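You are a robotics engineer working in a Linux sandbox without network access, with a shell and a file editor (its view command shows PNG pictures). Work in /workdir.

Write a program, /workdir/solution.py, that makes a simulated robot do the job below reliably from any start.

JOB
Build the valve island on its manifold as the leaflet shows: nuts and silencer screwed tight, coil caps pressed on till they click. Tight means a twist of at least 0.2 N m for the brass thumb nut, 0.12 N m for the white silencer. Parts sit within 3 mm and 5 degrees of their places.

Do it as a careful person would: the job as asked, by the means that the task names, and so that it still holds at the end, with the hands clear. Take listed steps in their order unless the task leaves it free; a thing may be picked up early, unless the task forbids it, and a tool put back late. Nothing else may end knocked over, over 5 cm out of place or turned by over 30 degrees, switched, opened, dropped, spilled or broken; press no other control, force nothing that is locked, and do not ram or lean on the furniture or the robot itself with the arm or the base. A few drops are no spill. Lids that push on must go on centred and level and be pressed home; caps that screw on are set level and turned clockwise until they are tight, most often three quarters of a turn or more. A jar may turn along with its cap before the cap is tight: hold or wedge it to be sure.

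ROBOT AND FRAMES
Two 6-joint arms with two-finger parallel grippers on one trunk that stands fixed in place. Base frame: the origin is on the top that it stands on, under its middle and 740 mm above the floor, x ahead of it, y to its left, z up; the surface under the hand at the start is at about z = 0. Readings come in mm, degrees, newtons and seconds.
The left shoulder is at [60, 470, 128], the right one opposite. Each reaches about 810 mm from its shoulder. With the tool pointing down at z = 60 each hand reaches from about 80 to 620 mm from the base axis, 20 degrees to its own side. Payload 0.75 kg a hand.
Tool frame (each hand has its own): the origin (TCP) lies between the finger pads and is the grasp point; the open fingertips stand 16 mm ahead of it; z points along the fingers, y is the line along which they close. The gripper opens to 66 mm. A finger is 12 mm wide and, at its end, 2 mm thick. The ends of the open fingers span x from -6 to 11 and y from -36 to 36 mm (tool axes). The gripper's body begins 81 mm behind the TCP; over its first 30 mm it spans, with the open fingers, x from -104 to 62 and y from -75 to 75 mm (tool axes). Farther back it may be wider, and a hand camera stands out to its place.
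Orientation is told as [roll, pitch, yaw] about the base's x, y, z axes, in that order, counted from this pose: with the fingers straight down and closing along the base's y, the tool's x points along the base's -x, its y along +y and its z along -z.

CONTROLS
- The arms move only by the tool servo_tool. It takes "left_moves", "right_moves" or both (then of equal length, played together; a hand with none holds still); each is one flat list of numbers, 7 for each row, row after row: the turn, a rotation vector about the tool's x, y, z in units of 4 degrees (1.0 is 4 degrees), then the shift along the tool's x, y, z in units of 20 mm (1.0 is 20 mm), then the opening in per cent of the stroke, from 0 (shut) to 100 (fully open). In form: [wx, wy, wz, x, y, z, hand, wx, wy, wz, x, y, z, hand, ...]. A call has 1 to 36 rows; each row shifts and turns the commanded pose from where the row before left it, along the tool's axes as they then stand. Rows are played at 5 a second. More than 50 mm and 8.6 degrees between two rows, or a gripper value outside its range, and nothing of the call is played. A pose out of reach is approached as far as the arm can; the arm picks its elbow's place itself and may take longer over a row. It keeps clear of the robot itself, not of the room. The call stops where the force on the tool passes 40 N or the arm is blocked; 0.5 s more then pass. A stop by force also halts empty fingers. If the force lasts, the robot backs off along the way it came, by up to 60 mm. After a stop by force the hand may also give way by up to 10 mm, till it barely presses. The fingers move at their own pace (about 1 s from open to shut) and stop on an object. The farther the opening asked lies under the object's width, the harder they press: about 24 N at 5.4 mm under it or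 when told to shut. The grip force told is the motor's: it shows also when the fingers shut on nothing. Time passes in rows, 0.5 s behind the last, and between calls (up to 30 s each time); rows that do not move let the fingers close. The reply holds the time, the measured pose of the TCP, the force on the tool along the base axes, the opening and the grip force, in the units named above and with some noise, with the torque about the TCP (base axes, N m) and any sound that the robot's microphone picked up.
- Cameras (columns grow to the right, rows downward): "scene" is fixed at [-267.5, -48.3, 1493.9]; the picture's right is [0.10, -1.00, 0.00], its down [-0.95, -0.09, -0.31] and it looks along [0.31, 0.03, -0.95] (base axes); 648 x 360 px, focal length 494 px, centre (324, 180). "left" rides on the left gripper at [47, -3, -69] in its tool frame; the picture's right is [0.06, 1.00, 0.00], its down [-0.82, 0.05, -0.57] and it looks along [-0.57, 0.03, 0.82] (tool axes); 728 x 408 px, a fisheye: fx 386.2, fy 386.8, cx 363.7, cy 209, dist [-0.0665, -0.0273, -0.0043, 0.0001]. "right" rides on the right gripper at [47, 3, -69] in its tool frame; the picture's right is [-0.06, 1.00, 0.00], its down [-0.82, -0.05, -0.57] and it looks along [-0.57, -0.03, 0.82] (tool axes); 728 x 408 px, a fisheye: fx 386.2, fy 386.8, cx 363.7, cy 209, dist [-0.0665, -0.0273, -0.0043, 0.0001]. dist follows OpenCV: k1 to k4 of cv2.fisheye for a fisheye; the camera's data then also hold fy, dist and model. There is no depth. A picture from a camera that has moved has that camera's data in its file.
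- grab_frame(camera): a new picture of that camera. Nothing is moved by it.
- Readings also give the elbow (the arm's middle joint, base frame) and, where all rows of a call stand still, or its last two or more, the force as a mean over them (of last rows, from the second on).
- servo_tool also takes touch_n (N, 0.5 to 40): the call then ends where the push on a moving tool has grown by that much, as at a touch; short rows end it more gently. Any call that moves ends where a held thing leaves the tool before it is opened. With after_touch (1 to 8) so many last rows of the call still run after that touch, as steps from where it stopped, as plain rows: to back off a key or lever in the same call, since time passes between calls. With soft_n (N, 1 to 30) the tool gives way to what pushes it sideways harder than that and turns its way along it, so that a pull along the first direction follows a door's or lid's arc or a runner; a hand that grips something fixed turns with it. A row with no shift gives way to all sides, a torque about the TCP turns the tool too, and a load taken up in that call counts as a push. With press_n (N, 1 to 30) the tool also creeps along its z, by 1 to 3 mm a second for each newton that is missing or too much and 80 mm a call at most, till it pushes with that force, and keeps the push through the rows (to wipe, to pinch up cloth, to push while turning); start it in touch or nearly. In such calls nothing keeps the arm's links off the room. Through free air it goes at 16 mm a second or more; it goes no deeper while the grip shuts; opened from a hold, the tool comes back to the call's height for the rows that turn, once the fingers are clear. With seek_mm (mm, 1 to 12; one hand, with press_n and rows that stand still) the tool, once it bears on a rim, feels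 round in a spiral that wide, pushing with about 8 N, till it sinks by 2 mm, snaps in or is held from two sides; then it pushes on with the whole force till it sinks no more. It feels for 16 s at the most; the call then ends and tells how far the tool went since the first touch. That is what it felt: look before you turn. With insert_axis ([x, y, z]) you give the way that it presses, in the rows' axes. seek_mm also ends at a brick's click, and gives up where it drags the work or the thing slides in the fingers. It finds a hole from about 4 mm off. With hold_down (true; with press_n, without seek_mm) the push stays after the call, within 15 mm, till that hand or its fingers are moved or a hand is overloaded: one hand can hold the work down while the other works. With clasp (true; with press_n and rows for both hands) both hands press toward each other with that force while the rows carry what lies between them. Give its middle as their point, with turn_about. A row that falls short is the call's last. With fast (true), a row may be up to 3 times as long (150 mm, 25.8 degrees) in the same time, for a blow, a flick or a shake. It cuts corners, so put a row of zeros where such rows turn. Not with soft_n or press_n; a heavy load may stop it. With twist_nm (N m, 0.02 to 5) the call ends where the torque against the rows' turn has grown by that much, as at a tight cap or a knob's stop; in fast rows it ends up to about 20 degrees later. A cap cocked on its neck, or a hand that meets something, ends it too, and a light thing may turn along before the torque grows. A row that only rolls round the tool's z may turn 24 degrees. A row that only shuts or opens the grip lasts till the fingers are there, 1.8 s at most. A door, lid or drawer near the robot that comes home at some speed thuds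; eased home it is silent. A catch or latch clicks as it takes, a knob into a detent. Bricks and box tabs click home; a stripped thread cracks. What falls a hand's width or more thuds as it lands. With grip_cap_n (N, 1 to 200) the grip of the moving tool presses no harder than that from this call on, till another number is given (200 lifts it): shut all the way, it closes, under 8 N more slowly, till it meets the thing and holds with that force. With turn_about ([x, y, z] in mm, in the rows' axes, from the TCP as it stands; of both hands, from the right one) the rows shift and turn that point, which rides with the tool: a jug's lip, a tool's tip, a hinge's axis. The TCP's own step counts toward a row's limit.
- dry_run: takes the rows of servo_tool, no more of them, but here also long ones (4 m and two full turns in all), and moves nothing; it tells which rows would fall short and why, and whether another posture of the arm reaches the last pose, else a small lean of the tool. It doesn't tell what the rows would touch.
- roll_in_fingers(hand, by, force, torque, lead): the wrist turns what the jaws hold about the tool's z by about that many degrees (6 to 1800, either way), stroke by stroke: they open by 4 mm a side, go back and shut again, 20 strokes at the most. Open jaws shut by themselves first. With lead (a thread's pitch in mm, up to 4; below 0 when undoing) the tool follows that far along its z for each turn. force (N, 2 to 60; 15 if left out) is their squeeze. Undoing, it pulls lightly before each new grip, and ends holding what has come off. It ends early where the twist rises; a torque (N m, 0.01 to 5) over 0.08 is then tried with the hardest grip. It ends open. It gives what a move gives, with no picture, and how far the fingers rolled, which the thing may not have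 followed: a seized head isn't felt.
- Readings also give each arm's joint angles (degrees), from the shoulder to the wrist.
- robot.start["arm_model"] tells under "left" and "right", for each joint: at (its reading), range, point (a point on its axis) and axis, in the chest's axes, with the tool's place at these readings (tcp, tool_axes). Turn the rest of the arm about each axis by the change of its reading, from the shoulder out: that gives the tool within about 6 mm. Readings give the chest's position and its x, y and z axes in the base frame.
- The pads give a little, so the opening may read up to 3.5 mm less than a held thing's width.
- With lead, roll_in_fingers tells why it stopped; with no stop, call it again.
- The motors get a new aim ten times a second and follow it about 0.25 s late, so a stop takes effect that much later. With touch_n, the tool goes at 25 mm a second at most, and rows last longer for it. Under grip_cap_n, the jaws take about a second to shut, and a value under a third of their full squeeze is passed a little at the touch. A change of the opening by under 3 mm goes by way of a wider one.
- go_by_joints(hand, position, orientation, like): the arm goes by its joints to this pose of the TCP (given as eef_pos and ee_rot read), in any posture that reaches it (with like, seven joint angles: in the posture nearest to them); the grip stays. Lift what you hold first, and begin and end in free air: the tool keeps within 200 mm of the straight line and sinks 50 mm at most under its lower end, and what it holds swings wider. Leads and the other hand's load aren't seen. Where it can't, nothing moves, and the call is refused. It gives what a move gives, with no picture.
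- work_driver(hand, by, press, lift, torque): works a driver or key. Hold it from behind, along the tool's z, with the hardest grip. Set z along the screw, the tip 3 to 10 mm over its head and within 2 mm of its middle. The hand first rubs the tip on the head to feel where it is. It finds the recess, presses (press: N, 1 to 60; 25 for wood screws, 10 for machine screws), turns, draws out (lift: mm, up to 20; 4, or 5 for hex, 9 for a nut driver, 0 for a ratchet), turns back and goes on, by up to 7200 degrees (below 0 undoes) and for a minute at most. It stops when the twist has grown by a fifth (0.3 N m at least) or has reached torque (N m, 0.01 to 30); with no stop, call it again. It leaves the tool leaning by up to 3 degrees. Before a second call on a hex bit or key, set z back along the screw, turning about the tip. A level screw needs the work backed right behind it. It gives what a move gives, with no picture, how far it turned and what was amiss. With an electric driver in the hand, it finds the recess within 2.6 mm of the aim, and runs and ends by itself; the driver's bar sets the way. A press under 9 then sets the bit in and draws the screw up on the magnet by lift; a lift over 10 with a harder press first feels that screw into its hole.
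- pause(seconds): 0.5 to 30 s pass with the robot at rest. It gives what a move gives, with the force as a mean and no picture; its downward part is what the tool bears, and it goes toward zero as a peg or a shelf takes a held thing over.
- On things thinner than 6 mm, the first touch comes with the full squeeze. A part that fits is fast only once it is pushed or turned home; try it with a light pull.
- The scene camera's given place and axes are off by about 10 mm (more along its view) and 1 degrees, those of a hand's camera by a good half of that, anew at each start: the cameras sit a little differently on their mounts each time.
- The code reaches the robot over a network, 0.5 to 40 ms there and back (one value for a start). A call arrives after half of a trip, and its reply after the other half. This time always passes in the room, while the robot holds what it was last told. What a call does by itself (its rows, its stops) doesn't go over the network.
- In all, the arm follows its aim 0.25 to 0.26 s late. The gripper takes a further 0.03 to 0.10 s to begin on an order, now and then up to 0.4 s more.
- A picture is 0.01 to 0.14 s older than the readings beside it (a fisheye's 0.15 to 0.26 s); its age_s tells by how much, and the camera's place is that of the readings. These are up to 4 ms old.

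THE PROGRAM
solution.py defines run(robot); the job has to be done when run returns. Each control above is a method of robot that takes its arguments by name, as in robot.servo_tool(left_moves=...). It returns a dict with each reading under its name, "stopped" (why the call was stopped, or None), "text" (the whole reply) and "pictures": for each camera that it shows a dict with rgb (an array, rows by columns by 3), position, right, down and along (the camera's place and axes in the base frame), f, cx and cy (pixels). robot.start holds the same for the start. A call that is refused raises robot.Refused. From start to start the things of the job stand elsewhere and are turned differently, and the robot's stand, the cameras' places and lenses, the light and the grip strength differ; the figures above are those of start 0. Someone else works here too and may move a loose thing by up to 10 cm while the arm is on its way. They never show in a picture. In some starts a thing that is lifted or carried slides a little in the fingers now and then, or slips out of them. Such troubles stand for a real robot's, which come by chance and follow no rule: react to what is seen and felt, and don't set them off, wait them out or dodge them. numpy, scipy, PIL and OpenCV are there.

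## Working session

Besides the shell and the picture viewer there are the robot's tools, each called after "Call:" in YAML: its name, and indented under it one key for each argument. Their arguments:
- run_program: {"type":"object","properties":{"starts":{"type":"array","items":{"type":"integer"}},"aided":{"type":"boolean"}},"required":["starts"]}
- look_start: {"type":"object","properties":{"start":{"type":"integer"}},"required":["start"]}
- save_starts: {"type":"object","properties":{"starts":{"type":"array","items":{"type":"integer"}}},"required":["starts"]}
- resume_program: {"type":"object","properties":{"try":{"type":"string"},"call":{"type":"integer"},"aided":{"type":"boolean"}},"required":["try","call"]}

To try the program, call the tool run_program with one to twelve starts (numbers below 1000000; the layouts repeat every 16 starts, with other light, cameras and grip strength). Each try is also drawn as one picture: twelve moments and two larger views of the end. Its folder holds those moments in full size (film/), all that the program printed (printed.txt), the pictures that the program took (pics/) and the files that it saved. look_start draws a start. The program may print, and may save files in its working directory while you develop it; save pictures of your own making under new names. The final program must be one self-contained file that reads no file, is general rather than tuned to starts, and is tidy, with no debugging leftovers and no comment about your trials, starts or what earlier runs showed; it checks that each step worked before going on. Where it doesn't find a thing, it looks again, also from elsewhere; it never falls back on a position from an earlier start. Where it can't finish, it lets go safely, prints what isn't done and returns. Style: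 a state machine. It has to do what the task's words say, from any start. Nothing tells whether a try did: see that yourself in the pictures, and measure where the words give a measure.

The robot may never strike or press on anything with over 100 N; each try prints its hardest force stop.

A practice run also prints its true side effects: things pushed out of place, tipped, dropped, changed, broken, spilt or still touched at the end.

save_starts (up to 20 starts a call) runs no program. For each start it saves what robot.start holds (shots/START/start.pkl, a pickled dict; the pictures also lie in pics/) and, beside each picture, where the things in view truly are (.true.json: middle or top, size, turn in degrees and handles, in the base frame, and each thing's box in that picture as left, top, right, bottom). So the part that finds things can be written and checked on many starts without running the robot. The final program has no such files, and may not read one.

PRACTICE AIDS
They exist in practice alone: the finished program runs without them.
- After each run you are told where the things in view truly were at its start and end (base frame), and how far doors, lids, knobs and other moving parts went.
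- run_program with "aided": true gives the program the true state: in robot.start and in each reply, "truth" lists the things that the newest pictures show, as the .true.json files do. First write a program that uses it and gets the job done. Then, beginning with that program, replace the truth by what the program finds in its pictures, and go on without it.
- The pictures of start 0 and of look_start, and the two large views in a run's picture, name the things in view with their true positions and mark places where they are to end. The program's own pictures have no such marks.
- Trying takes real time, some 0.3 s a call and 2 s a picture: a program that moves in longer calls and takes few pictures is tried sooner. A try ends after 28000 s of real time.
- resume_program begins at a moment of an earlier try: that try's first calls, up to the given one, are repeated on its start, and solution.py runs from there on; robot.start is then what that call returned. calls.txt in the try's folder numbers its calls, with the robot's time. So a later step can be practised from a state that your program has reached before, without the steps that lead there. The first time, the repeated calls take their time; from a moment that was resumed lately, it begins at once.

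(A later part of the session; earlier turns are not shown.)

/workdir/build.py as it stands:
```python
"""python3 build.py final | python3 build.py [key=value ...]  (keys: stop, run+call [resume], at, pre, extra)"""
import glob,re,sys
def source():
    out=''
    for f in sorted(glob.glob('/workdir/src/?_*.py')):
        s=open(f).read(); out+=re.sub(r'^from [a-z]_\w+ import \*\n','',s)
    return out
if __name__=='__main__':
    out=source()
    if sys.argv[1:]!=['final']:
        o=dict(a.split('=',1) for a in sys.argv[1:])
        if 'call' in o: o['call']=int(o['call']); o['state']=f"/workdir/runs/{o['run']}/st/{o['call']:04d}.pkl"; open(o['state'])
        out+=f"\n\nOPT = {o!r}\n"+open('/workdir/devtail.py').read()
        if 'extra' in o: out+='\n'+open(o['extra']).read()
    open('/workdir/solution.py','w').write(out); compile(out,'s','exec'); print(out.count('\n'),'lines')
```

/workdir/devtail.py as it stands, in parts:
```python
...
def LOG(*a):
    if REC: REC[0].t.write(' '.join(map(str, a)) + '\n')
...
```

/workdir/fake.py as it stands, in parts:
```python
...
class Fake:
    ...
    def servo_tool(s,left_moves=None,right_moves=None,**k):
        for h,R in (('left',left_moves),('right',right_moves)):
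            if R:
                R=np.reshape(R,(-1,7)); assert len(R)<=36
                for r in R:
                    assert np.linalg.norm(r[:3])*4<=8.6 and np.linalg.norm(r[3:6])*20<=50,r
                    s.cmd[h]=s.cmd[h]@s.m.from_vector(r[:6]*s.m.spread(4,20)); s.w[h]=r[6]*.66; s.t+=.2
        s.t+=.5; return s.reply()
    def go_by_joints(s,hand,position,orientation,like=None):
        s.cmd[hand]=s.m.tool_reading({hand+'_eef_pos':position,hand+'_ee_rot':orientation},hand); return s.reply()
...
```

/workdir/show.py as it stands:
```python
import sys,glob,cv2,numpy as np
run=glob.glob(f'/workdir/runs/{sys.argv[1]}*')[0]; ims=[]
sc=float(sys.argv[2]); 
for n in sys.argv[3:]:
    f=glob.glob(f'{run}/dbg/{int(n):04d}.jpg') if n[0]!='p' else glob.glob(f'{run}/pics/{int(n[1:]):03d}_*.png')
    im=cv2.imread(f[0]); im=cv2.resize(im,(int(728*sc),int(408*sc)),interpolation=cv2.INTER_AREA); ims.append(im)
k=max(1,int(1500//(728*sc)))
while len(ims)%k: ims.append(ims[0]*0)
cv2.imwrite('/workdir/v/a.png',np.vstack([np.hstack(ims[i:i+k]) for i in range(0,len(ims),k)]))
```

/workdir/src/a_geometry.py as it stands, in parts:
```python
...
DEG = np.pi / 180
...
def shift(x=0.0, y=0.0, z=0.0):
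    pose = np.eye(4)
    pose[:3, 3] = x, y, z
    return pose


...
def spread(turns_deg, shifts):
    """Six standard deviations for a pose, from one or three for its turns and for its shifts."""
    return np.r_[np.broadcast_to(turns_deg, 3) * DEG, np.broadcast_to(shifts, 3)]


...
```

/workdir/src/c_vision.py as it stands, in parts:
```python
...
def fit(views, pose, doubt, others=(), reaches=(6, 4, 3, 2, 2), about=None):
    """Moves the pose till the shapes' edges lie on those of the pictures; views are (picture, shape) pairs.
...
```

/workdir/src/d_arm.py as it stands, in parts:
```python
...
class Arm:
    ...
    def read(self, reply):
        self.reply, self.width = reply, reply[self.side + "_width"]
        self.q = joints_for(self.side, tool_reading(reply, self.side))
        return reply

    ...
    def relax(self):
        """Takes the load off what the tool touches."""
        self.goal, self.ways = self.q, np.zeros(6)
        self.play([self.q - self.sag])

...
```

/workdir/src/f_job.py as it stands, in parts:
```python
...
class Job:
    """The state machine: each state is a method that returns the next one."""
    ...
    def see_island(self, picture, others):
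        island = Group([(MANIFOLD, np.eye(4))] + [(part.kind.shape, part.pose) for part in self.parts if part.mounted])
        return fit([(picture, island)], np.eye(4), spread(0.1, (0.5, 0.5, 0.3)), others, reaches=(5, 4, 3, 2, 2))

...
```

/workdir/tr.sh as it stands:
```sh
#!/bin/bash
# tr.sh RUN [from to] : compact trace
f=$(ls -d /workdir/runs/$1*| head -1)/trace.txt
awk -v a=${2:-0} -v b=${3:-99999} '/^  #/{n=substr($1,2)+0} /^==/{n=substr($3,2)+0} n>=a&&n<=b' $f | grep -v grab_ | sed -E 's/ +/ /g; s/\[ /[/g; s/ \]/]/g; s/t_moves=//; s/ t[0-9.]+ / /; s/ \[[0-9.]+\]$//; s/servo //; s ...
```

```bash
cd /workdir; ls runs; W=330 ./tr.sh 014_start1 120 150; echo; W=330 ./tr.sh 014_start2 68 100
```

```text
002_start6
003_start0
004_start0
004_start1
004_start2
005_start0
005_start13
005_start7
006_start0
006_start1
006_start10
006_start11
006_start2
006_start3
006_start4
006_start5
006_start6
006_start7
006_start8
006_start9
007_start0
007_start1
008_start3
009_start1
010_start1
011_start1
012_start1
013_start1
014_start1
014_start2
014_start5
014_start6
 fit brass nut s0.83 n153 at [-200.35 69.6 -2.2 0.33] tilt 0.1 d [0.02 0.1 -0. 0.97 0.34 -2.2]
== pick @120 brass nut[-22. 120.] part [-200.35 69.6 -2.2 0.33]
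 #121 l 3 [-199.9 70.3 59.7] e[0.4 0.7 -5.3] w40.9 g0.0 F[-1.0, 6.6, 0.0]
 #122 l 9 [-199.9 69.2 31.6] e[0.5 -0.4 -3.2] w40.9 g0.0 F[-0.5, -1.7, 1.7]
 landed [-200.35 69.6 34.8] [-0.25 -0.01 -0.11 -0.45 -0.42 3.24] sag [-0.19 1.03 0.8 -0.08 -0.29 -0.13]
 #123 l 6 [-200.2 69.6 16.9] e[0.2 -0. -0.9] w40.8 g0.1 F[-0.1, -1.5, 8.0]
 #124 l 4 [-199.9 68.3 17.] e[0.4 -1.3 -0.8] w24.4 g22.5 F[0.2, -2.1, 7.5]
 #125 l 6 [-199.8 69.3 39.9] e[0.6 -0.3 -2.9] w24.4 g23.7 F[0.4, -0.9, -4.0]
== mount @125 brass nut[-22. 120.] part [-200.35 69.6 -2.2 0.33]
 #126 l 17 [-19.6 122.2 114.7] e[1.1 2.5 -2.8] w24.4 g23.2 F[-4.7, 6.8, -2.7]
 fit brass nut s0.57 n98 at [-19.64 121.49 94.95 60.24] tilt 0.3 d [0.04 0.04 0. -0.04 -1.26 0.03]
 fit brass nut s0.57 n98 at [-19.64 121.49 94.95 60.24] tilt 0.3 d [0.04 0.04 0. -0.04 -1.26 0.03]
 fit brass nut s0.60 n94 at [-21.01 119.43 97.12 60.24] tilt 4.6 d [0.03 -0.14 0. -0.56 -1.09 1.06]
 fit group s0.61 n119 at [-0.05 -0.22 -0.06 0.] tilt 0.0 d [-0.01 0. 0. -0.05 -0.22 -0.06]
 #128 l 8 [-20.5 120. 103.2] e[1.3 -0.1 -0.7] w24.4 g22.8 F[-0.6, -1.3, 2.8]
 #129 l 9 [-21.5 119.3 102.9] e[0.3 -0.9 -1.] w24.4 g23.4 F[0.4, -1.4, 2.2]
 #130 l 9 [-21.2 120.4 103.8] e[0.6 0.3 -0.1] w24.4 g22.5 F[-0.1, -1.7, 2.6]
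 landed [-21.78 120.15 103.88] [-0.18 -0.28 -0.24 -0.54 -0.33 0.11] sag [0. 1.14 0.96 -0.11 -0.44 0.06]
 #131 l 3 [-21.1 121.2 96.6] e[0.7 1. -0.3] w24.4 g23.2 F[1.2, -1.0, 1.3]
 #132 l 4 [-21. 121.3 89.2] e[0.8 1.1 0.3] w24.4 g22.4 F[-1.1, 1.8, 8.8]
 #133 l 3 [-21. 121.3 88.9] e[0.8 1.1 5.5] w24.4 g22.4 F[-2.4, 3.8, 16.1]
 fit brass nut s0.58 n98 at [-21.24 120.84 69.17 60.28] tilt 0.4 d [-0.01 0.05 0. 0.26 0.06 0.09]
 fit brass nut s0.59 n98 at [-21.27 120.78 69.25 60.28] tilt 0.3 d [-0.03 0.1 -0. 0.19 0.06 -0.53]
 fit brass nut s0.74 n94 at [-22.62 118.41 71.84 60.29] tilt 4.4 d [0.02 -0.24 0. -0.56 0.06 0.91]
 fit group s0.57 n96 at [-0.27 -0.34 -0.07 0.01] tilt 0.0 d [-0. -0. 0.01 -0.27 -0.34 -0.07]
== screw @134 brass nut[-22. 120.] part [-200.35 69.6 -2.2 0.33]
 #135 l 1 [-21. 121.3 88.9] e[0. 0. 0.] w24.4 g23.0 F[0.3, -0.4, -0.3]
 #136 roll_ l by=1080 force=15 torque=0.30000000000000004 lead=1.0 [-22.2 120.4 90.4] e[-1.2 -0.9 1.6] w59.1 g0.0 F[-2.3, 0.9, -1.1] ['fingers rolled: 495.0', 'strokes: 8']
 #137 roll_ l by=1080 force=15 torque=0.30000000000000004 lead=1.0 [-21.5 119.7 87.] e[0.7 -0.7 -3.4] w24.6 g12.7 F[1.4, -1.8, 0.3] ['fingers rolled: 165.0', 'strokes: 5', 'stopped: the arm has no room for the strokes']
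 #138 roll_ l by=1080 force=15 torque=0.30000000000000004 lead=1.0 [-20.2 120.4 73.3] e[1.2 0.7 -13.8] w65.6 g0.0 F[-1.5, 3.6, 1.5] ['fingers rolled: 61.0', 'strokes: 2']
 #139 roll_ l by=1080 force=15 torque=0.30000000000000004 lead=1.0 [-22.9 116.9 54.5] e[-2.7 -3.5 -18.8] w31.0 g13.4 F[-0.2, 0.0, 4.0] ['fingers rolled: 3.0', 'strokes: 3', 'stopped: the arm has no room for the strokes']
 #140 l 2 [-23.3 117.5 54.5] e[-0.3 0.5 -0.] w32.5 g0.0 F[0.6, 0.4, -0.7]
 #141 l 6 [-23.6 115.3 82.1] e[-0.8 -1.7 3.6] w32.5 g0.1 F[0.6, -0.2, -12.8]
== check @141 brass nut[-22. 120.] part [-200.35 69.6 -2.2 0.33]
 fit group s0.20 n80 at [0.45 -0.03 -0.05 -0.02] tilt 0.0 d [-0.01 0.01 -0.02 0.45 -0.03 -0.05]
 fit brass nut s0.29 n123 at [-21.85 119.58 66.53 59.98] tilt 0.2 d [-0.11 -0.18 0. -0.53 0.11 0.3]
 fit brass nut s0.61 n123 at [-21.5 120.08 68.43 59.97] tilt 0.4 d [-0.4 0.17 0. 0.07 0.05 -0.05]
== choose @142 brass nut[-22. -120.] part [-22.01 120.09 66.3 59.97]
== approach @142 brass nut[-22. -120.] part [64.47 -126.7 -3.22 -0.]
 #143 go_by l [-22.7 114.9 93.9] e[0.1 -2.1 15.4] w32.5 g0.5 F[-3.4, 6.4, -1.2]
!! approach Trouble('the left arm has no free way')
== recover @143 brass nut[-22. -120.] part [64.47 -126.7 -3.22 -0.]
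 #144 l 9 [-23.3 115.7 140.1] e[-0.5 -1.3 1.6] w32.6 g0.2 F[0.7, -0.8, -3.9]
 #145 l 2 [-23.8 115.8 140.7] e[-1. -1.3 2.2] w65.5 g0.1 F[1.1, -1.1, -1.8]
== survey @146 brass nut[-22. -120.] part [64.47 -126.7 -3.22 -0.]
!! survey Trouble('the left arm has no free way')
== recover @146 brass nut[-22. -120.] part [64.47 -126.7 -3.22 -0.]
 #147 l 9 [-24.1 116.4 200.9] e[-1.2 -0.6 2.4] w65.5 g0.1 F[-5.5, 9.1, -3.9]
 #148 l 2 [-24. 116.4 201.] e[-1.1 -0.7 2.5] w65.5 g0.0 F[-4.4, 7.2, -3.4]
== survey @149 brass nut[-22. -120.] part [64.47 -126.7 -3.22 -0.]
!! survey Trouble('the left arm has no free way')
== recover @149 brass nut[-22. -120.] part [64.47 -126.7 -3.22 -0.]
 #150 l 9 [-24.1 116.9 227.6] e[-1.2 -0.1 -30.9] w65.5 g0.0 F[-0.9, 1.3, -0.1] ['left hand out of reach, approached as far as the arm can: row 5 (row 5: joint 4, 5 at its end (1 is at the shoulder); short by 9.0 mm and 0.0 degrees)']

 #68 l 10 [-99.3 411.6 272.7] e[-2.2 0.6 3.8] w65.7 g0.1 F[3.2, -0.5, 1.9]
 #69 r 10 [78.2 -293.7 91.6] e[-2. -1.9 -4.8] w66.0 g0.1 F[-5.2, -2.3, 1.2]
 fit silencer s0.84 n232 at [101.76 -291.96 -1.07 -0.] tilt 0.3 d [-0.07 -0.2 -0. 0.4 -0.2 -1.47]
== pick @70 silencer[27. -120.] part [101.76 -291.96 -1.07 -0.]
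 #71 r 3 [102.1 -292.4 92.9] e[0.4 -0.5 -3.5] w39.0 g0.0 F[-5.4, -1.7, -1.2]
 #72 r 9 [101.8 -290. 68.8] e[0. 2. -2.1] w39.0 g0.1 F[0.3, 0.2, 2.1]
 #73 r 9 [102.4 -292. 69.7] e[0.6 -0. -1.2] w39.0 g0.1 F[0.2, 0.1, 2.5]
 landed [101.76 -291.96 70.93] [-0.1 -0.02 -0.25 -0.6 -0. 1.22] sag [-0.07 1.04 0.2 0.06 0.34 0.04]
 #74 r 7 [101.1 -292.4 49.] e[-0.7 -0.5 -0.9] w39.0 g0.1 F[0.5, 0.0, 1.8]
 #75 r 4 [100.9 -292.3 47.7] e[-0.9 -0.4 -2.2] w21.1 g33.1 F[-0.6, -1.2, 4.6]
 #76 r 6 [101.4 -291.7 73.7] e[-0.4 0.3 -1.2] w21.4 g32.6 F[1.5, 0.9, -3.9]
== mount @76 silencer[27. -120.] part [101.76 -291.96 -1.07 -0.]
 #77 r 12 [26. -118.7 94.6] e[-0.2 1.7 -2.2] w21.4 g33.3 F[-5.5, -4.7, -0.3]
 fit silencer s0.79 n131 at [26.02 -118.56 45.91 0.05] tilt 0.4 d [0.22 0.13 -0. -0.79 -0.27 0.36]
 fit silencer s0.79 n131 at [26.02 -118.56 45.91 0.05] tilt 0.4 d [0.22 0.13 -0. -0.79 -0.27 0.36]
 fit silencer s0.62 n146 at [24.97 -118.64 43.95 0.07] tilt 5.0 d [0.27 -0.14 -0. 0.04 -0.35 -0.62]
 fit group s0.94 n252 at [-0.47 0.04 -0.1 0.01] tilt 0.0 d [0. 0. 0.01 -0.47 0.04 -0.1]
 #79 r 8 [26.6 -119.8 82.4] e[0.2 0.1 -0.4] w21.4 g33.3 F[0.7, 0.5, 2.7]
 landed [26.39 -119.88 82.81] [0.01 0.13 -0.01 -0.17 0.07 0.41] sag [-0.05 1.25 0.12 0.21 0.23 0.02]
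 #80 r 3 [26.5 -119.9 76.6] e[0.1 -0. 0.8] w21.4 g33.0 F[2.1, 1.9, 7.1]
 #81 r 4 [26.5 -119.9 76.4] e[0.1 0. 8.] w21.4 g33.5 F[-3.1, -3.7, 15.2]
 fit silencer s0.78 n131 at [26.97 -120.07 27.64 0.07] tilt 0.2 d [-0.24 0.31 0. -0.22 -0.24 0.18]
 fit silencer s0.79 n131 at [27.02 -120.07 27.5 0.07] tilt 0.2 d [-0.23 0.35 0. -0.87 -0.24 0.73]
 fit silencer s0.57 n146 at [26.01 -120.08 25.59 0.09] tilt 4.6 d [-0.18 -0.1 -0. 1.38 -0.25 -0.83]
 fit group s0.97 n202 at [-0.64 -0.13 -0.33 0.04] tilt 0.0 d [0. 0.01 0.04 -0.64 -0.13 -0.33]
== screw @82 silencer[27. -120.] part [101.76 -291.96 -1.07 -0.]
 #83 r 1 [26.5 -120. 76.6] e[0. -0.1 0.2] w21.4 g32.6 F[0.9, -0.4, 0.2]
 #84 roll_ r by=1080 force=15 torque=0.18 lead=1.3 [27.5 -121.2 72.3] e[1. -1.4 -4.] w65.6 g0.0 F[0.2, 0.2, 1.6] ['fingers rolled: 640.0', 'strokes: 5']
 #85 roll_ r by=1080 force=15 torque=0.18 lead=1.3 [32.4 -121.9 59.4] e[4.9 -0.7 -12.9] w65.8 g0.0 F[4.2, 2.7, -0.2] ['fingers rolled: 447.0', 'strokes: 5']
 #86 roll_ r by=1080 force=15 torque=0.18 lead=1.3 [26.9 -118.7 59.4] e[-5.5 3.2 -0.1] w35.5 g0.0 F[-2.4, -1.6, -0.3] ['fingers rolled: 6.0', 'strokes: 3', 'stopped: the twist at the wrist rose to the torque asked for']
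 #87 r 2 [26.9 -118.7 59.4] e[0. 0. 0.] w31.5 g0.1 F[-1.6, 0.2, 0.2]
 #88 r 6 [28.2 -117. 96.1] e[1.4 1.6 8.7] w31.5 g0.0 F[1.6, 1.1, -3.5]
== check @88 silencer[27. -120.] part [101.76 -291.96 -1.07 -0.]
 fit group s0.86 n100 at [-0.22 -0. -0.13 -0.02] tilt 0.0 d [0.03 -0. -0.02 -0.22 -0. -0.13]
 fit silencer s0.86 n231 at [26.73 -120.23 23.53 -0.02] tilt 0.1 d [-0.08 0.02 -0. -0.01 -0.21 1.72]
 fit silencer s0.81 n231 at [26.67 -120.07 24.41 -0.02] tilt 0.3 d [-0.33 0.04 -0. -0.07 -0.05 -0.4]
== choose @89 clamp bar[-22. 0.] part [26.99 -120.21 22. -0.02]
== approach @89 clamp bar[-22. 0.] part [-137.9 18.83 7.18 92.39]
 #90 go_by r [27.6 -116.3 96.6] e[0.7 2.3 9.2] w31.5 g0.1 F[0.8, 0.6, -0.8]
 #91 r 2 [25.3 -118.9 99.1] e[-1.6 -0.3 -0.3] w31.5 g0.0 F[1.3, 0.6, -3.1]
 #92 r 11 [-100. -402. 271.3] e[-3.9 -0.6 2.1] w65.9 g0.1 F[0.7, -0.3, -3.7]
 #93 l 15 [-138.8 35.7 61.5] e[-0.3 0.9 -6.7] w65.7 g0.0 F[-1.5, 5.8, -0.2]
 fit clamp bar s0.31 n142 at [-129.97 10.96 10.68 89.32] tilt 3.4 d [1.05 0.07 -0.21 0.79 -0.02 -0.54]
 fit clamp bar s0.44 n102 at [-131.52 7.52 3.24 90.12] tilt 2.5 d [0.71 0.11 -0.27 0.42 0.35 0.08]
 fit clamp bar s0.30 n143 at [-128.07 10.47 11.71 89.28] tilt 31.3 d [-0.07 -0.12 -0.36 0.35 -0.06 -0.11]
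 fit clamp bar s0.26 n143 at [-129.69 6.98 3.73 90.12] tilt 30.8 d [0.32 0.09 -0.27 -0.13 0.35 0.18]
 fit clamp bar s0.27 n142 at [-131.81 10.53 11.55 89.26] tilt 24.6 d [-0.43 -0.39 -0.12 0.37 -0.11 0.04]
 fit clamp bar s0.26 n143 at [-133.78 7.38 3.63 90.29] tilt 24.3 d [-0.56 -0.06 -0.08 0.3 0.69 -0.23]
!! approach Trouble('the clamp bar is not where it was')
== recover @94 clamp bar[-22. 0.] part [-137.9 18.83 7.18 92.39]
 #95 l 9 [-138.5 37. 126.5] e[0. 2.2 -1.7] w65.7 g0.1 F[0.5, -1.3, -2.6]
 #96 l 2 [-138.6 36.9 126.9] e[-0.1 2.1 -1.3] w65.7 g0.1 F[1.1, -2.1, -3.0]
== survey @97 clamp bar[-22. 0.] part [-137.9 18.83 7.18 92.39]
 #98 l 14 [-98.9 412.9 273.5] e[-1.8 1.9 4.6] w65.7 g0.1 F[1.6, 0.2, -3.1]
 #99 r 18 [-146.4 -132.1 335.6] e[1.7 -0.3 -3.5] w65.9 g0.1 F[-1.1, -3.3, -2.4]
```

```bash
cd /workdir
cat > exp1.py <<'E'
def exp(job):
    arm = job.arm; kind = job.part.kind; r = job.robot
    def rows(deg, n, opening, **o):
        mv = [0, 0, deg / 4, 0, 0, 0, 100 * opening / 66] * n
        rep = arm.read(r.servo_tool(**{arm.side + '_moves': mv}, **o))
        C[0] += deg * n
        LOG('   q6', round(arm.q[5] / DEG, 2), 'cmd', round(C[0], 2), 'tq', rep[arm.side + '_ft_torque'])
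        return rep['stopped']
    arm.relax(); C = [arm.aim[5] / DEG]
    def look():
        p = arm.look(); f = job.see_island(p, [])
        g = fit([(p, kind.shape)], f.pose @ job.seat @ shift(z=2), spread(1, 2), [])
    for stroke in range(6):
        rows(0, 2, kind.width + 8)
        d = -140 - arm.q[5] / DEG; n = int(abs(d) / 23) + 1
        rows(d / n, n, kind.width + 8)
        rows(0, 2, 0, grip_cap_n=10)
        if rows(20, 14, 0, twist_nm=0.06): break
        rows(0, 2, 0)
    rows(0, 3, 0)
    rows(0, 2, kind.width + 8)
    C[0] = arm.q[5] / DEG
    d = -100 - arm.q[5] / DEG; n = int(abs(d) / 23) + 1
    rows(d / n, n, kind.width + 8); rows(0, 2, kind.width + 8); look()
    rows(0, 3, 0, grip_cap_n=200)
    for k in range(40):
        rows(1.5 if k < 20 else 3, 2, 0)
    rows(0, 3, kind.width + 8); look()
Job.exp = exp
E
python3 build.py run=014_start1 call=134 at=exp extra=exp1.py
```

```text
1589 lines
```

Call:
resume_program:
  try: "014_start1"
  call: 134
  aided: true

```text
start 1: the program ran to its end; ended at 432 s after 79 calls; force stops 0; side effects: none; picture: runs/015_start1/film.png
truly, at the start (base frame, mm): green seal plate middle [430.0, 339.0, 16.0], turned -90.0 degrees; blue valve middle [264.0, 356.0, 32.0], turned 154.0 degrees; black coil middle [277.0, -204.0, 15.0], turned 93.0 degrees; green seal plate middle [430.0, 283.0, 16.0], turned -90.0 degrees; silver valve middle [266.0, 248.0, 32.0], turned -13.0 degrees; black coil middle [302.0, -155.0, 15.0], turned 81.0 degrees; green seal plate middle [430.0, 227.0, 16.0], turned -90.0 degrees; silver valve middle [451.0, -25.0, 32.0], turned -92.0 degrees; black coil middle [204.0, -296.0, 15.0], turned 175.0 degrees; green seal plate middle [429.0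, 169.0, 16.0], turned -96.0 degrees; blue valve middle [551.0, 291.0, 32.0], turned 122.0 degrees; black coil middle [260.0, -390.0, 15.0], turned -68.0 degrees; clamp bar middle [213.0, -17.0, 4.0], turned -91.0 degrees; yellow coil cap middle [121.0, 7.0, 7.0], turned 137.0 degrees; yellow coil cap middle [164.0, -101.0, 7.0], turned -174.0 degrees; yellow coil cap middle [387.0, -354.0, 7.0], turned 4.0 degrees
truly, at the end (base frame, mm): green seal plate middle [430.0, 339.0, 16.0], turned -90.0 degrees; blue valve middle [264.0, 356.0, 32.0], turned 154.0 degrees; black coil middle [277.0, -204.0, 15.0], turned 93.0 degrees; green seal plate middle [430.0, 283.0, 16.0], turned -90.0 degrees; silver valve middle [266.0, 248.0, 32.0], turned -13.0 degrees; black coil middle [302.0, -155.0, 15.0], turned 81.0 degrees; green seal plate middle [430.0, 227.0, 16.0], turned -90.0 degrees; silver valve middle [451.0, -25.0, 32.0], turned -92.0 degrees; black coil middle [204.0, -296.0, 15.0], turned 175.0 degrees; green seal plate middle [429.0, 169.0, 16.0], turned -96.0 degrees; blue valve middle [551.0, 291.0, 32.0], turned 122.0 degrees; black coil middle [260.0, -390.0, 15.0], turned -68.0 degrees; clamp bar middle [384.0, -52.0, 36.0], turned 93.0 degrees; yellow coil cap middle [121.0, 7.0, 7.0], turned 137.0 degrees; yellow coil cap middle [164.0, -101.0, 7.0], turned -174.0 degrees; yellow coil cap middle [387.0, -354.0, 7.0], turned 4.0 degrees
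real 90 cpu 1 calls 213
```

```bash
cd /workdir; W=230 ./tr.sh 015 | awk '/^ q6/{printf " |%s\n",$0;next}{printf "%s",$0; if($0!~/^ #/)printf "\n"}' | sed -E 's/e\[[^]]*\] //'
```

```text
 #135 l 1 [-21.9 120. 90.1] w24.5 g23.0 F[-0.1, -0.6, -2.1] #136 l 2 [-21.8 120. 90.2] e[-0.9 -1.3 1.3] w33.3 g0.0 F[-0.7, 0.2, -1.4] | q6 -113.35 cmd -113.34 tq [-0.07, 0.01, 0.0]
 #137 l 2 [-21.2 120.3 91.4] w33.3 g0.0 F[0.0, 0.7, 0.1] | q6 -139.89 cmd -139.99 tq [0.06, 0.11, 0.01]
 #138 l 2 p_cap_n=10 [-21.9 119.7 91.8] w25.0 g8.7 F[-2.0, 3.5, -1.0] | q6 -140.04 cmd -139.99 tq [-0.07, 0.05, 0.0]
 #139 l 14 wist_nm=0.06 [-21.6 120. 91.3] w25.1 g8.9 F[-1.3, 0.2, 0.0] | q6 139.66 cmd 140.01 tq [0.11, 0.04, 0.02]
 #140 l 2 [-21.6 119.9 91.3] w25.1 g8.6 F[-0.2, 0.5, -0.4] | q6 139.85 cmd 140.01 tq [0.04, -0.01, 0.01]
 #141 l 2 [-21.5 120. 91.3] w33.0 g0.0 F[-0.1, -1.3, 0.2] | q6 139.78 cmd 140.01 tq [0.0, 0.08, 0.01]
 #142 l 13 [-21.1 119.5 92.8] w33.0 g0.0 F[-2.4, 3.8, -1.5] | q6 -139.22 cmd -139.77 tq [-0.12, -0.12, 0.02]
 #143 l 2 p_cap_n=10 [-22.1 119. 92.7] w24.5 g8.1 F[1.7, -1.9, 2.5] | q6 -139.75 cmd -139.77 tq [0.09, 0.1, 0.01]
 #144 l 14 wist_nm=0.06 [-20.6 119.7 92.1] w24.5 g8.7 F[-0.2, 0.2, -0.6] | q6 139.51 cmd 140.23 tq [0.09, 0.07, 0.05]
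 #145 l 2 [-20.6 119.7 92.1] w24.5 g8.5 F[0.1, 0.1, -0.3] | q6 139.51 cmd 140.23 tq [0.0, 0.02, 0.02]
 #146 l 2 [-21.5 119.5 91.9] w32.7 g0.1 F[1.2, -1.6, 0.2] | q6 140.0 cmd 140.23 tq [0.13, 0.13, 0.02]
 #147 l 13 [-21.3 119.5 91.9] w32.7 g0.0 F[-0.4, 0.0, 0.3] | q6 -139.34 cmd -139.77 tq [0.11, -0.04, 0.02]
 #148 l 2 p_cap_n=10 [-22. 119.1 91.9] w25.2 g8.8 F[2.0, -1.4, 2.0] | q6 -139.98 cmd -139.77 tq [0.11, 0.11, 0.03]
 #149 l 14 wist_nm=0.06 [-21.7 119.8 91.3] w24.8 g9.2 F[-0.3, -0.5, 0.3] | q6 139.64 cmd 140.23 tq [0.03, 0.05, 0.03]
 #150 l 2 [-21.7 119.8 91.3] w24.8 g8.9 F[1.8, -2.8, 0.9] | q6 139.94 cmd 140.23 tq [0.05, 0.15, 0.04]
 #151 l 2 [-21.6 119.9 91.3] w32.5 g0.0 F[0.7, -0.5, 0.4] | q6 140.21 cmd 140.23 tq [0.02, 0.09, 0.03]
 #152 l 13 [-20.9 119.4 91.8] w32.5 g0.1 F[1.7, -4.9, 1.2] | q6 -139.71 cmd -139.97 tq [0.18, 0.05, 0.03]
 #153 l 2 p_cap_n=10 [-22. 118.8 91.6] w25.5 g8.3 F[3.4, -5.7, 4.1] | q6 -139.87 cmd -139.97 tq [0.18, 0.01, 0.0]
 #154 l 14 wist_nm=0.06 [-21. 119.6 91.] w25.4 g8.5 F[0.2, 0.0, 0.5] | q6 139.4 cmd 140.03 tq [0.09, 0.11, 0.01]
 #155 l 2 [-21. 119.6 90.9] w25.4 g8.8 F[-0.4, 1.3, 1.0] | q6 139.5 cmd 140.03 tq [-0.04, -0.06, 0.05]
 #156 l 2 [-20.7 119.7 91.] w32.6 g0.0 F[-0.4, -0.6, 0.2] | q6 139.93 cmd 140.03 tq [0.07, 0.06, -0.01]
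 #157 l 13 [-21.1 120. 91.8] w32.6 g0.1 F[-1.5, 2.7, -1.2] | q6 -139.13 cmd -139.9 tq [-0.03, -0.11, -0.03]
 #158 l 2 p_cap_n=10 [-22. 119.4 91.8] w25.3 g8.7 F[1.4, -1.3, 1.9] | q6 -139.67 cmd -139.9 tq [0.26, 0.01, -0.01]
 #159 l 14 wist_nm=0.06 [-21.2 119.8 91.2] w25.3 g8.7 F[-1.0, 1.6, -0.4] | q6 139.49 cmd 140.1 tq [-0.01, -0.01, 0.02]
 #160 l 2 [-21.2 119.8 91.1] w25.3 g8.7 F[0.1, -1.4, -0.2] | q6 139.59 cmd 140.1 tq [0.06, 0.13, 0.08]
 #161 l 2 [-21.1 119.8 91.2] w33.4 g0.1 F[0.7, -1.0, 0.4] | q6 139.8 cmd 140.1 tq [0.07, 0.1, 0.0]
 #162 l 13 [-21.1 120.3 92.3] w33.4 g0.0 F[-2.1, 3.4, -1.4] | q6 -139.5 cmd -139.7 tq [0.01, 0.04, 0.02]
 #163 l 2 p_cap_n=10 [-22. 119.6 92.4] w24.5 g8.8 F[-1.1, 1.7, -0.2] | q6 -139.7 cmd -139.7 tq [0.1, 0.09, 0.01]
 #164 l 14 wist_nm=0.06 [-21.9 119.9 91.8] w24.9 g8.9 F[-0.9, 1.1, -0.2] | q6 140.12 cmd 140.3 tq [-0.03, 0.0, 0.06]
 #165 l 2 [-21.9 119.9 91.8] w24.9 g8.6 F[-3.1, 3.0, 0.0] | q6 140.27 cmd 140.3 tq [-0.1, -0.04, 0.03]
 #166 l 3 [-21.9 119.9 91.8] w24.9 g9.5 F[-1.6, 2.8, -0.9] | q6 140.27 cmd 140.3 tq [-0.17, 0.0, 0.05]
 #167 l 2 [-21.7 120. 91.9] w32.4 g0.0 F[-1.9, 3.5, -0.8] | q6 140.25 cmd 140.3 tq [-0.08, 0.03, 0.02]
 #168 l 11 [-21. 119.2 91.6] w32.4 g0.2 F[1.8, -2.3, 0.4] | q6 -99.46 cmd -100.0 tq [0.06, -0.04, -0.04]
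 #169 l 2 [-21.1 119.1 91.5] w32.4 g0.1 F[2.0, -2.5, 1.2] | q6 -99.52 cmd -100.0 tq [0.12, 0.03, 0.02]
 fit group s0.36 n184 at [-0.25 -0.47 -0.21 -0.01] tilt 0.0 d [-0.02 0.02 -0.01 -0.25 -0.47 -0.21]
 fit brass nut s0.77 n151 at [-21.47 119.75 65.81 60.] tilt 1.2 d [0.22 1.13 -0. 0.55 -0.54 -2.24]
 #171 l 3 p_cap_n=200 [-21.9 119.7 91.7] w24.3 g23.2 F[-0.4, 1.0, 0.7] | q6 -99.92 cmd -100.0 tq [0.04, 0.12, 0.02]
 #172 l 2 [-21.9 119.7 91.7] w24.3 g22.7 F[-1.9, 2.7, -0.7] | q6 -97.23 cmd -97.0 tq [-0.07, 0.01, 0.06]
 #173 l 2 [-21.9 119.7 91.7] w24.3 g23.0 F[-2.8, 2.7, 0.4] | q6 -94.44 cmd -94.0 tq [-0.17, -0.03, 0.05]
 #174 l 2 [-21.9 119.8 91.7] w24.2 g23.2 F[0.5, -3.1, 1.2] | q6 -91.36 cmd -91.0 tq [-0.05, 0.05, 0.02]
 #175 l 2 [-21.9 119.8 91.7] w24.3 g22.9 F[-1.3, 1.9, 0.9] | q6 -88.17 cmd -88.0 tq [0.02, 0.06, 0.06]
 #176 l 2 [-21.9 119.8 91.6] w24.3 g23.1 F[-2.3, 3.2, -0.1] | q6 -85.3 cmd -85.0 tq [-0.14, -0.01, 0.06]
 #177 l 2 [-21.9 119.7 91.6] w24.2 g22.9 F[-2.1, 3.0, -0.7] | q6 -82.26 cmd -82.0 tq [-0.09, 0.02, 0.04]
 #178 l 2 [-21.9 119.8 91.6] w24.2 g23.1 F[-2.4, 2.1, 0.2] | q6 -79.19 cmd -79.0 tq [-0.04, 0.03, 0.01]
 #179 l 2 [-21.9 119.7 91.6] w24.2 g22.8 F[-2.5, 3.0, -0.1] | q6 -76.46 cmd -76.0 tq [-0.1, -0.02, 0.04]
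 #180 l 2 [-21.9 119.8 91.6] w24.2 g22.6 F[-1.7, 2.9, -0.3] | q6 -73.39 cmd -73.0 tq [-0.1, -0.03, 0.05]
 #181 l 2 [-22. 119.8 91.6] w24.2 g22.7 F[-2.3, 2.5, -0.6] | q6 -70.2 cmd -70.0 tq [-0.07, 0.0, 0.04]
 #182 l 2 [-22. 119.8 91.6] w24.2 g22.9 F[0.9, -2.5, 0.4] | q6 -67.52 cmd -67.0 tq [0.08, 0.14, 0.05]
 #183 l 2 [-22. 119.8 91.6] w24.2 g22.5 F[1.8, -1.2, 1.0] | q6 -64.4 cmd -64.0 tq [0.01, 0.13, 0.05]
 #184 l 2 [-22. 119.8 91.6] w24.2 g23.1 F[-1.1, 2.6, -0.5] | q6 -61.19 cmd -61.0 tq [-0.15, 0.04, 0.05]
 #185 l 2 [-22. 119.7 91.6] w24.2 g23.0 F[-1.6, 1.6, -0.5] | q6 -58.48 cmd -58.0 tq [-0.09, -0.02, 0.04]
 #186 l 2 [-22. 119.7 91.6] w24.2 g23.8 F[0.6, -2.5, 0.0] | q6 -55.08 cmd -55.0 tq [0.02, 0.11, 0.05]
 #187 l 2 [-22. 119.7 91.6] w24.2 g22.8 F[0.9, -2.3, 1.4] | q6 -52.28 cmd -52.0 tq [-0.01, 0.13, 0.07]
 #188 l 2 [-22. 119.8 91.5] w24.2 g23.5 F[1.2, -1.9, 4.1] | q6 -49.54 cmd -49.0 tq [0.11, 0.17, 0.06]
 #189 l 2 [-22. 119.8 91.5] w24.2 g23.2 F[1.7, -1.3, 3.1] | q6 -46.31 cmd -46.0 tq [0.06, 0.16, 0.06]
 #190 l 2 [-22. 119.8 91.5] w24.2 g23.1 F[1.4, -2.0, 1.2] | q6 -43.42 cmd -43.0 tq [0.01, 0.16, 0.06]
 #191 l 2 [-22. 119.9 91.5] w24.2 g22.8 F[1.3, -2.8, 0.8] | q6 -40.53 cmd -40.0 tq [0.08, 0.14, 0.03]
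 #192 l 2 [-22. 119.9 91.5] w24.2 g22.9 F[0.5, 1.1, 1.5] | q6 -34.53 cmd -34.0 tq [0.05, 0.15, 0.09]
 #193 l 2 [-22. 119.9 91.5] w24.2 g22.8 F[-0.7, 2.1, 0.2] | q6 -28.41 cmd -28.0 tq [-0.04, 0.07, 0.05]
 #194 l 2 [-22. 119.9 91.5] w24.2 g22.7 F[-0.7, 2.2, 0.2] | q6 -22.48 cmd -22.0 tq [-0.06, 0.03, 0.03]
 #195 l 2 [-22. 119.9 91.5] w24.2 g22.5 F[-2.3, 3.1, -0.2] | q6 -16.3 cmd -16.0 tq [-0.2, -0.04, 0.02]
 #196 l 2 [-22. 119.9 91.4] w24.2 g22.7 F[2.1, -1.9, 0.8] | q6 -10.3 cmd -10.0 tq [0.08, 0.15, 0.05]
 #197 l 2 [-22. 119.9 91.4] w24.2 g23.1 F[2.2, -4.0, 1.8] | q6 -4.3 cmd -4.0 tq [0.11, 0.18, 0.02]
 #198 l 2 [-22. 119.9 91.4] w24.2 g22.7 F[2.0, -2.4, 2.1] | q6 1.64 cmd 2.0 tq [0.07, 0.18, 0.04]
 #199 l 2 [-22. 119.9 91.4] w24.2 g23.5 F[-1.3, 1.7, -0.5] | q6 7.51 cmd 8.0 tq [-0.01, 0.04, 0.09]
 #200 l 2 [-22. 119.9 91.4] w24.2 g23.1 F[-2.3, 1.7, 1.1] | q6 13.51 cmd 14.0 tq [-0.06, 0.02, 0.02]
 #201 l 2 [-22. 119.9 91.4] w24.2 g22.9 F[-1.6, 2.4, -0.2] | q6 19.81 cmd 20.0 tq [-0.13, -0.02, 0.03]
 #202 l 2 [-22. 119.9 91.3] w24.2 g22.5 F[-2.1, 1.9, 0.2] | q6 25.79 cmd 26.0 tq [-0.06, -0.04, 0.07]
 #203 l 2 [-21.9 119.9 91.3] w24.2 g22.6 F[-1.3, 2.0, -0.8] | q6 31.63 cmd 32.0 tq [-0.03, -0.03, 0.02]
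 #204 l 2 [-21.9 119.9 91.3] w24.2 g22.9 F[-1.5, 0.9, 0.1] | q6 37.53 cmd 38.0 tq [-0.03, 0.0, 0.04]
 #205 l 2 [-21.9 119.9 91.3] w24.2 g22.3 F[-2.6, 2.3, 0.5] | q6 43.62 cmd 44.0 tq [-0.12, -0.04, 0.05]
 #206 l 2 [-21.9 119.9 91.3] w24.2 g23.7 F[-1.7, 1.3, 0.3] | q6 49.72 cmd 50.0 tq [-0.08, 0.05, 0.07]
 #207 l 2 [-21.9 119.9 91.3] w24.2 g23.4 F[-1.0, 0.4, -0.3] | q6 55.82 cmd 56.0 tq [-0.04, 0.0, 0.06]
 #208 l 2 [-21.9 119.9 91.3] w24.2 g23.1 F[1.9, -1.8, 1.4] | q6 61.7 cmd 62.0 tq [0.01, 0.04, 0.03]
 #209 l 2 [-21.9 119.9 91.2] w24.2 g22.9 F[-1.9, 0.2, -0.8] | q6 67.49 cmd 68.0 tq [-0.03, 0.03, 0.07]
 #210 l 2 [-21.9 119.9 91.2] w24.2 g23.1 F[-1.8, 2.5, -0.3] | q6 73.44 cmd 74.0 tq [-0.18, -0.08, 0.06]
 #211 l 2 [-21.9 119.9 91.2] w24.2 g23.0 F[-1.7, 1.1, -0.7] | q6 79.35 cmd 80.0 tq [-0.05, 0.06, 0.01]
 #212 l 3 [-22.3 119.5 91.3] w33.2 g0.0 F[-1.6, 2.2, -0.9] | q6 79.91 cmd 80.0 tq [0.04, -0.03, -0.02]
 fit group s0.19 n161 at [0.15 -0.06 -0.02 -0.01] tilt 0.0 d [-0.01 0. -0.01 0.15 -0.06 -0.02]
 fit brass nut s0.78 n150 at [-21.01 119.37 66.29 59.99] tilt 0.7 d [-0.41 -0.51 -0. -0.1 -0.99 -1.97]
```

```bash
cd /workdir; ls runs/015_start1/dbg runs/015_start1/pics runs/015_start1/film; python3 show.py 015 1 170 213; cat runs/015_start1/calls.txt | tail -3
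```

```text
runs/015_start1/dbg:
0170.jpg
0213.jpg

runs/015_start1/film:
00_0s.png
01_18s.png
02_45s.png
03_71s.png
04_93s.png
05_114s.png
06_165s.png
07_216s.png
08_261s.png
09_326s.png
10_382s.png
11_432s.png

runs/015_start1/pics:
163_left.json
163_left.png
203_left.json
203_left.png
248_left.json
248_left.png
211 430.9 s servo_tool
212 432.2 s servo_tool
213 432.4 s grab_frame
```

View /workdir/runs/015_start1/film.png

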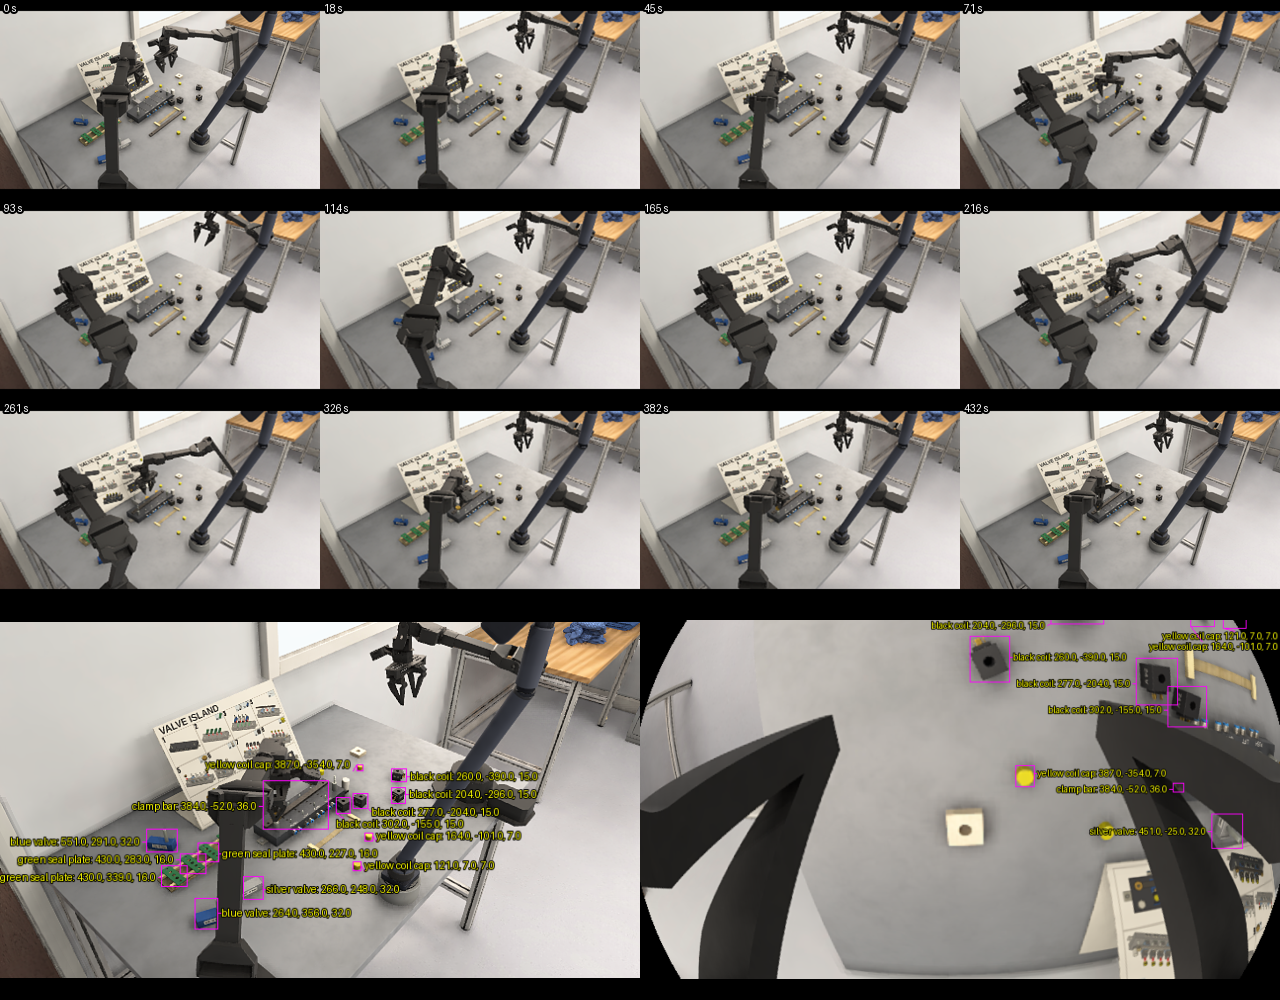

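View /workdir/v/a.png

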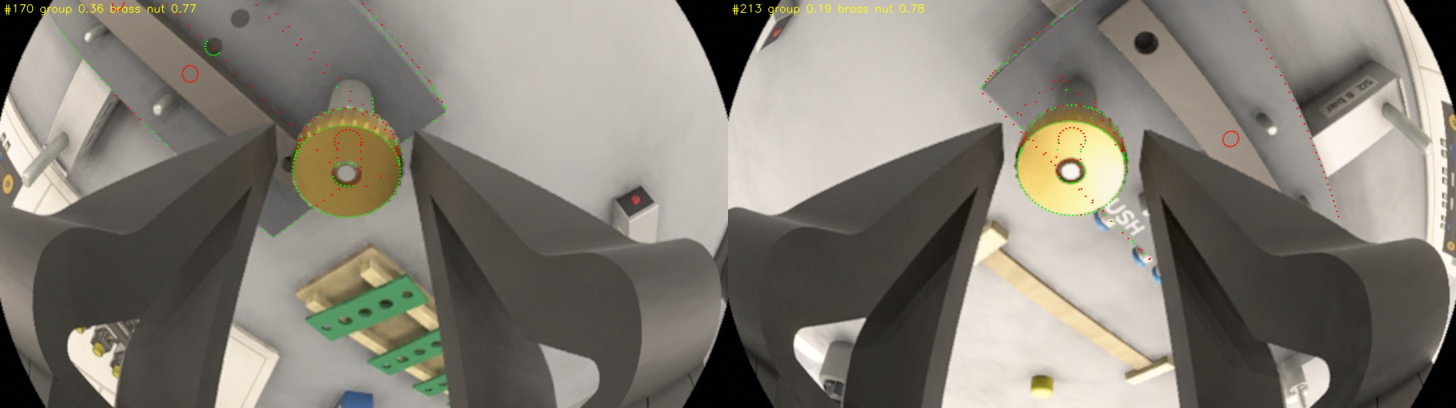

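```bash
cd /workdir; python3 build.py run=014_start2 call=82 at=exp extra=exp1.py; cat > tq.sh <<'E'
W=230 ./tr.sh $1 $2 $3 | awk '/^ q6/{printf " |%s\n",$0;next}{printf "%s",$0; if($0!~/^ #/)printf "\n"}' | sed -E 's/e\[[^]]*\] //; s/F\[[^]]*\]//'
E
chmod +x tq.sh
```

```text
1589 lines
```

Call:
resume_program:
  try: "014_start2"
  call: 82
  aided: true

```text
start 2: the program ran to its end; ended at 276 s after 68 calls; force stops 0; side effects: none; picture: runs/016_start2/film.png
truly, at the start (base frame, mm): green seal plate middle [428.0, 386.0, 16.0], turned -89.0 degrees; blue valve middle [453.0, 495.0, 32.0], turned -131.0 degrees; black coil middle [303.0, -382.0, 15.0], turned -57.0 degrees; green seal plate middle [431.0, 329.0, 16.0], turned -90.0 degrees; silver valve middle [191.0, 391.0, 32.0], turned -59.0 degrees; black coil middle [413.0, -287.0, 15.0], turned 29.0 degrees; green seal plate middle [430.0, 272.0, 16.0], turned -86.0 degrees; silver valve middle [163.0, 182.0, 32.0], turned 83.0 degrees; black coil middle [110.0, -77.0, 15.0], turned -3.0 degrees; green seal plate middle [430.0, 221.0, 16.0], turned -90.0 degrees; blue valve middle [244.0, 291.0, 32.0], turned -47.0 degrees; black coil middle [557.0, -397.0, 15.0], turned 2.0 degrees; clamp bar middle [232.0, 14.0, 12.0], turned -88.0 degrees; yellow coil cap middle [231.0, -301.0, 7.0], turned -57.0 degrees; yellow coil cap middle [283.0, -141.0, 7.0], turned -69.0 degrees; yellow coil cap middle [388.0, -346.0, 7.0], turned 55.0 degrees
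truly, at the end (base frame, mm): green seal plate middle [428.0, 386.0, 16.0], turned -89.0 degrees; blue valve middle [453.0, 495.0, 32.0], turned -131.0 degrees; black coil middle [303.0, -382.0, 15.0], turned -57.0 degrees; green seal plate middle [431.0, 329.0, 16.0], turned -90.0 degrees; silver valve middle [191.0, 391.0, 32.0], turned -59.0 degrees; black coil middle [413.0, -287.0, 15.0], turned 29.0 degrees; green seal plate middle [430.0, 272.0, 16.0], turned -86.0 degrees; silver valve middle [163.0, 182.0, 32.0], turned 83.0 degrees; black coil middle [110.0, -77.0, 15.0], turned -3.0 degrees; green seal plate middle [430.0, 221.0, 16.0], turned -90.0 degrees; blue valve middle [244.0, 291.0, 32.0], turned -47.0 degrees; black coil middle [557.0, -397.0, 15.0], turned 2.0 degrees; clamp bar middle [232.0, 14.0, 12.0], turned -88.0 degrees; yellow coil cap middle [231.0, -301.0, 7.0], turned -57.0 degrees; yellow coil cap middle [283.0, -141.0, 7.0], turned -69.0 degrees; brass thumb nut middle [329.0, -270.0, 8.0], turned 80.0 degrees
real 79 cpu 2 calls 150
```

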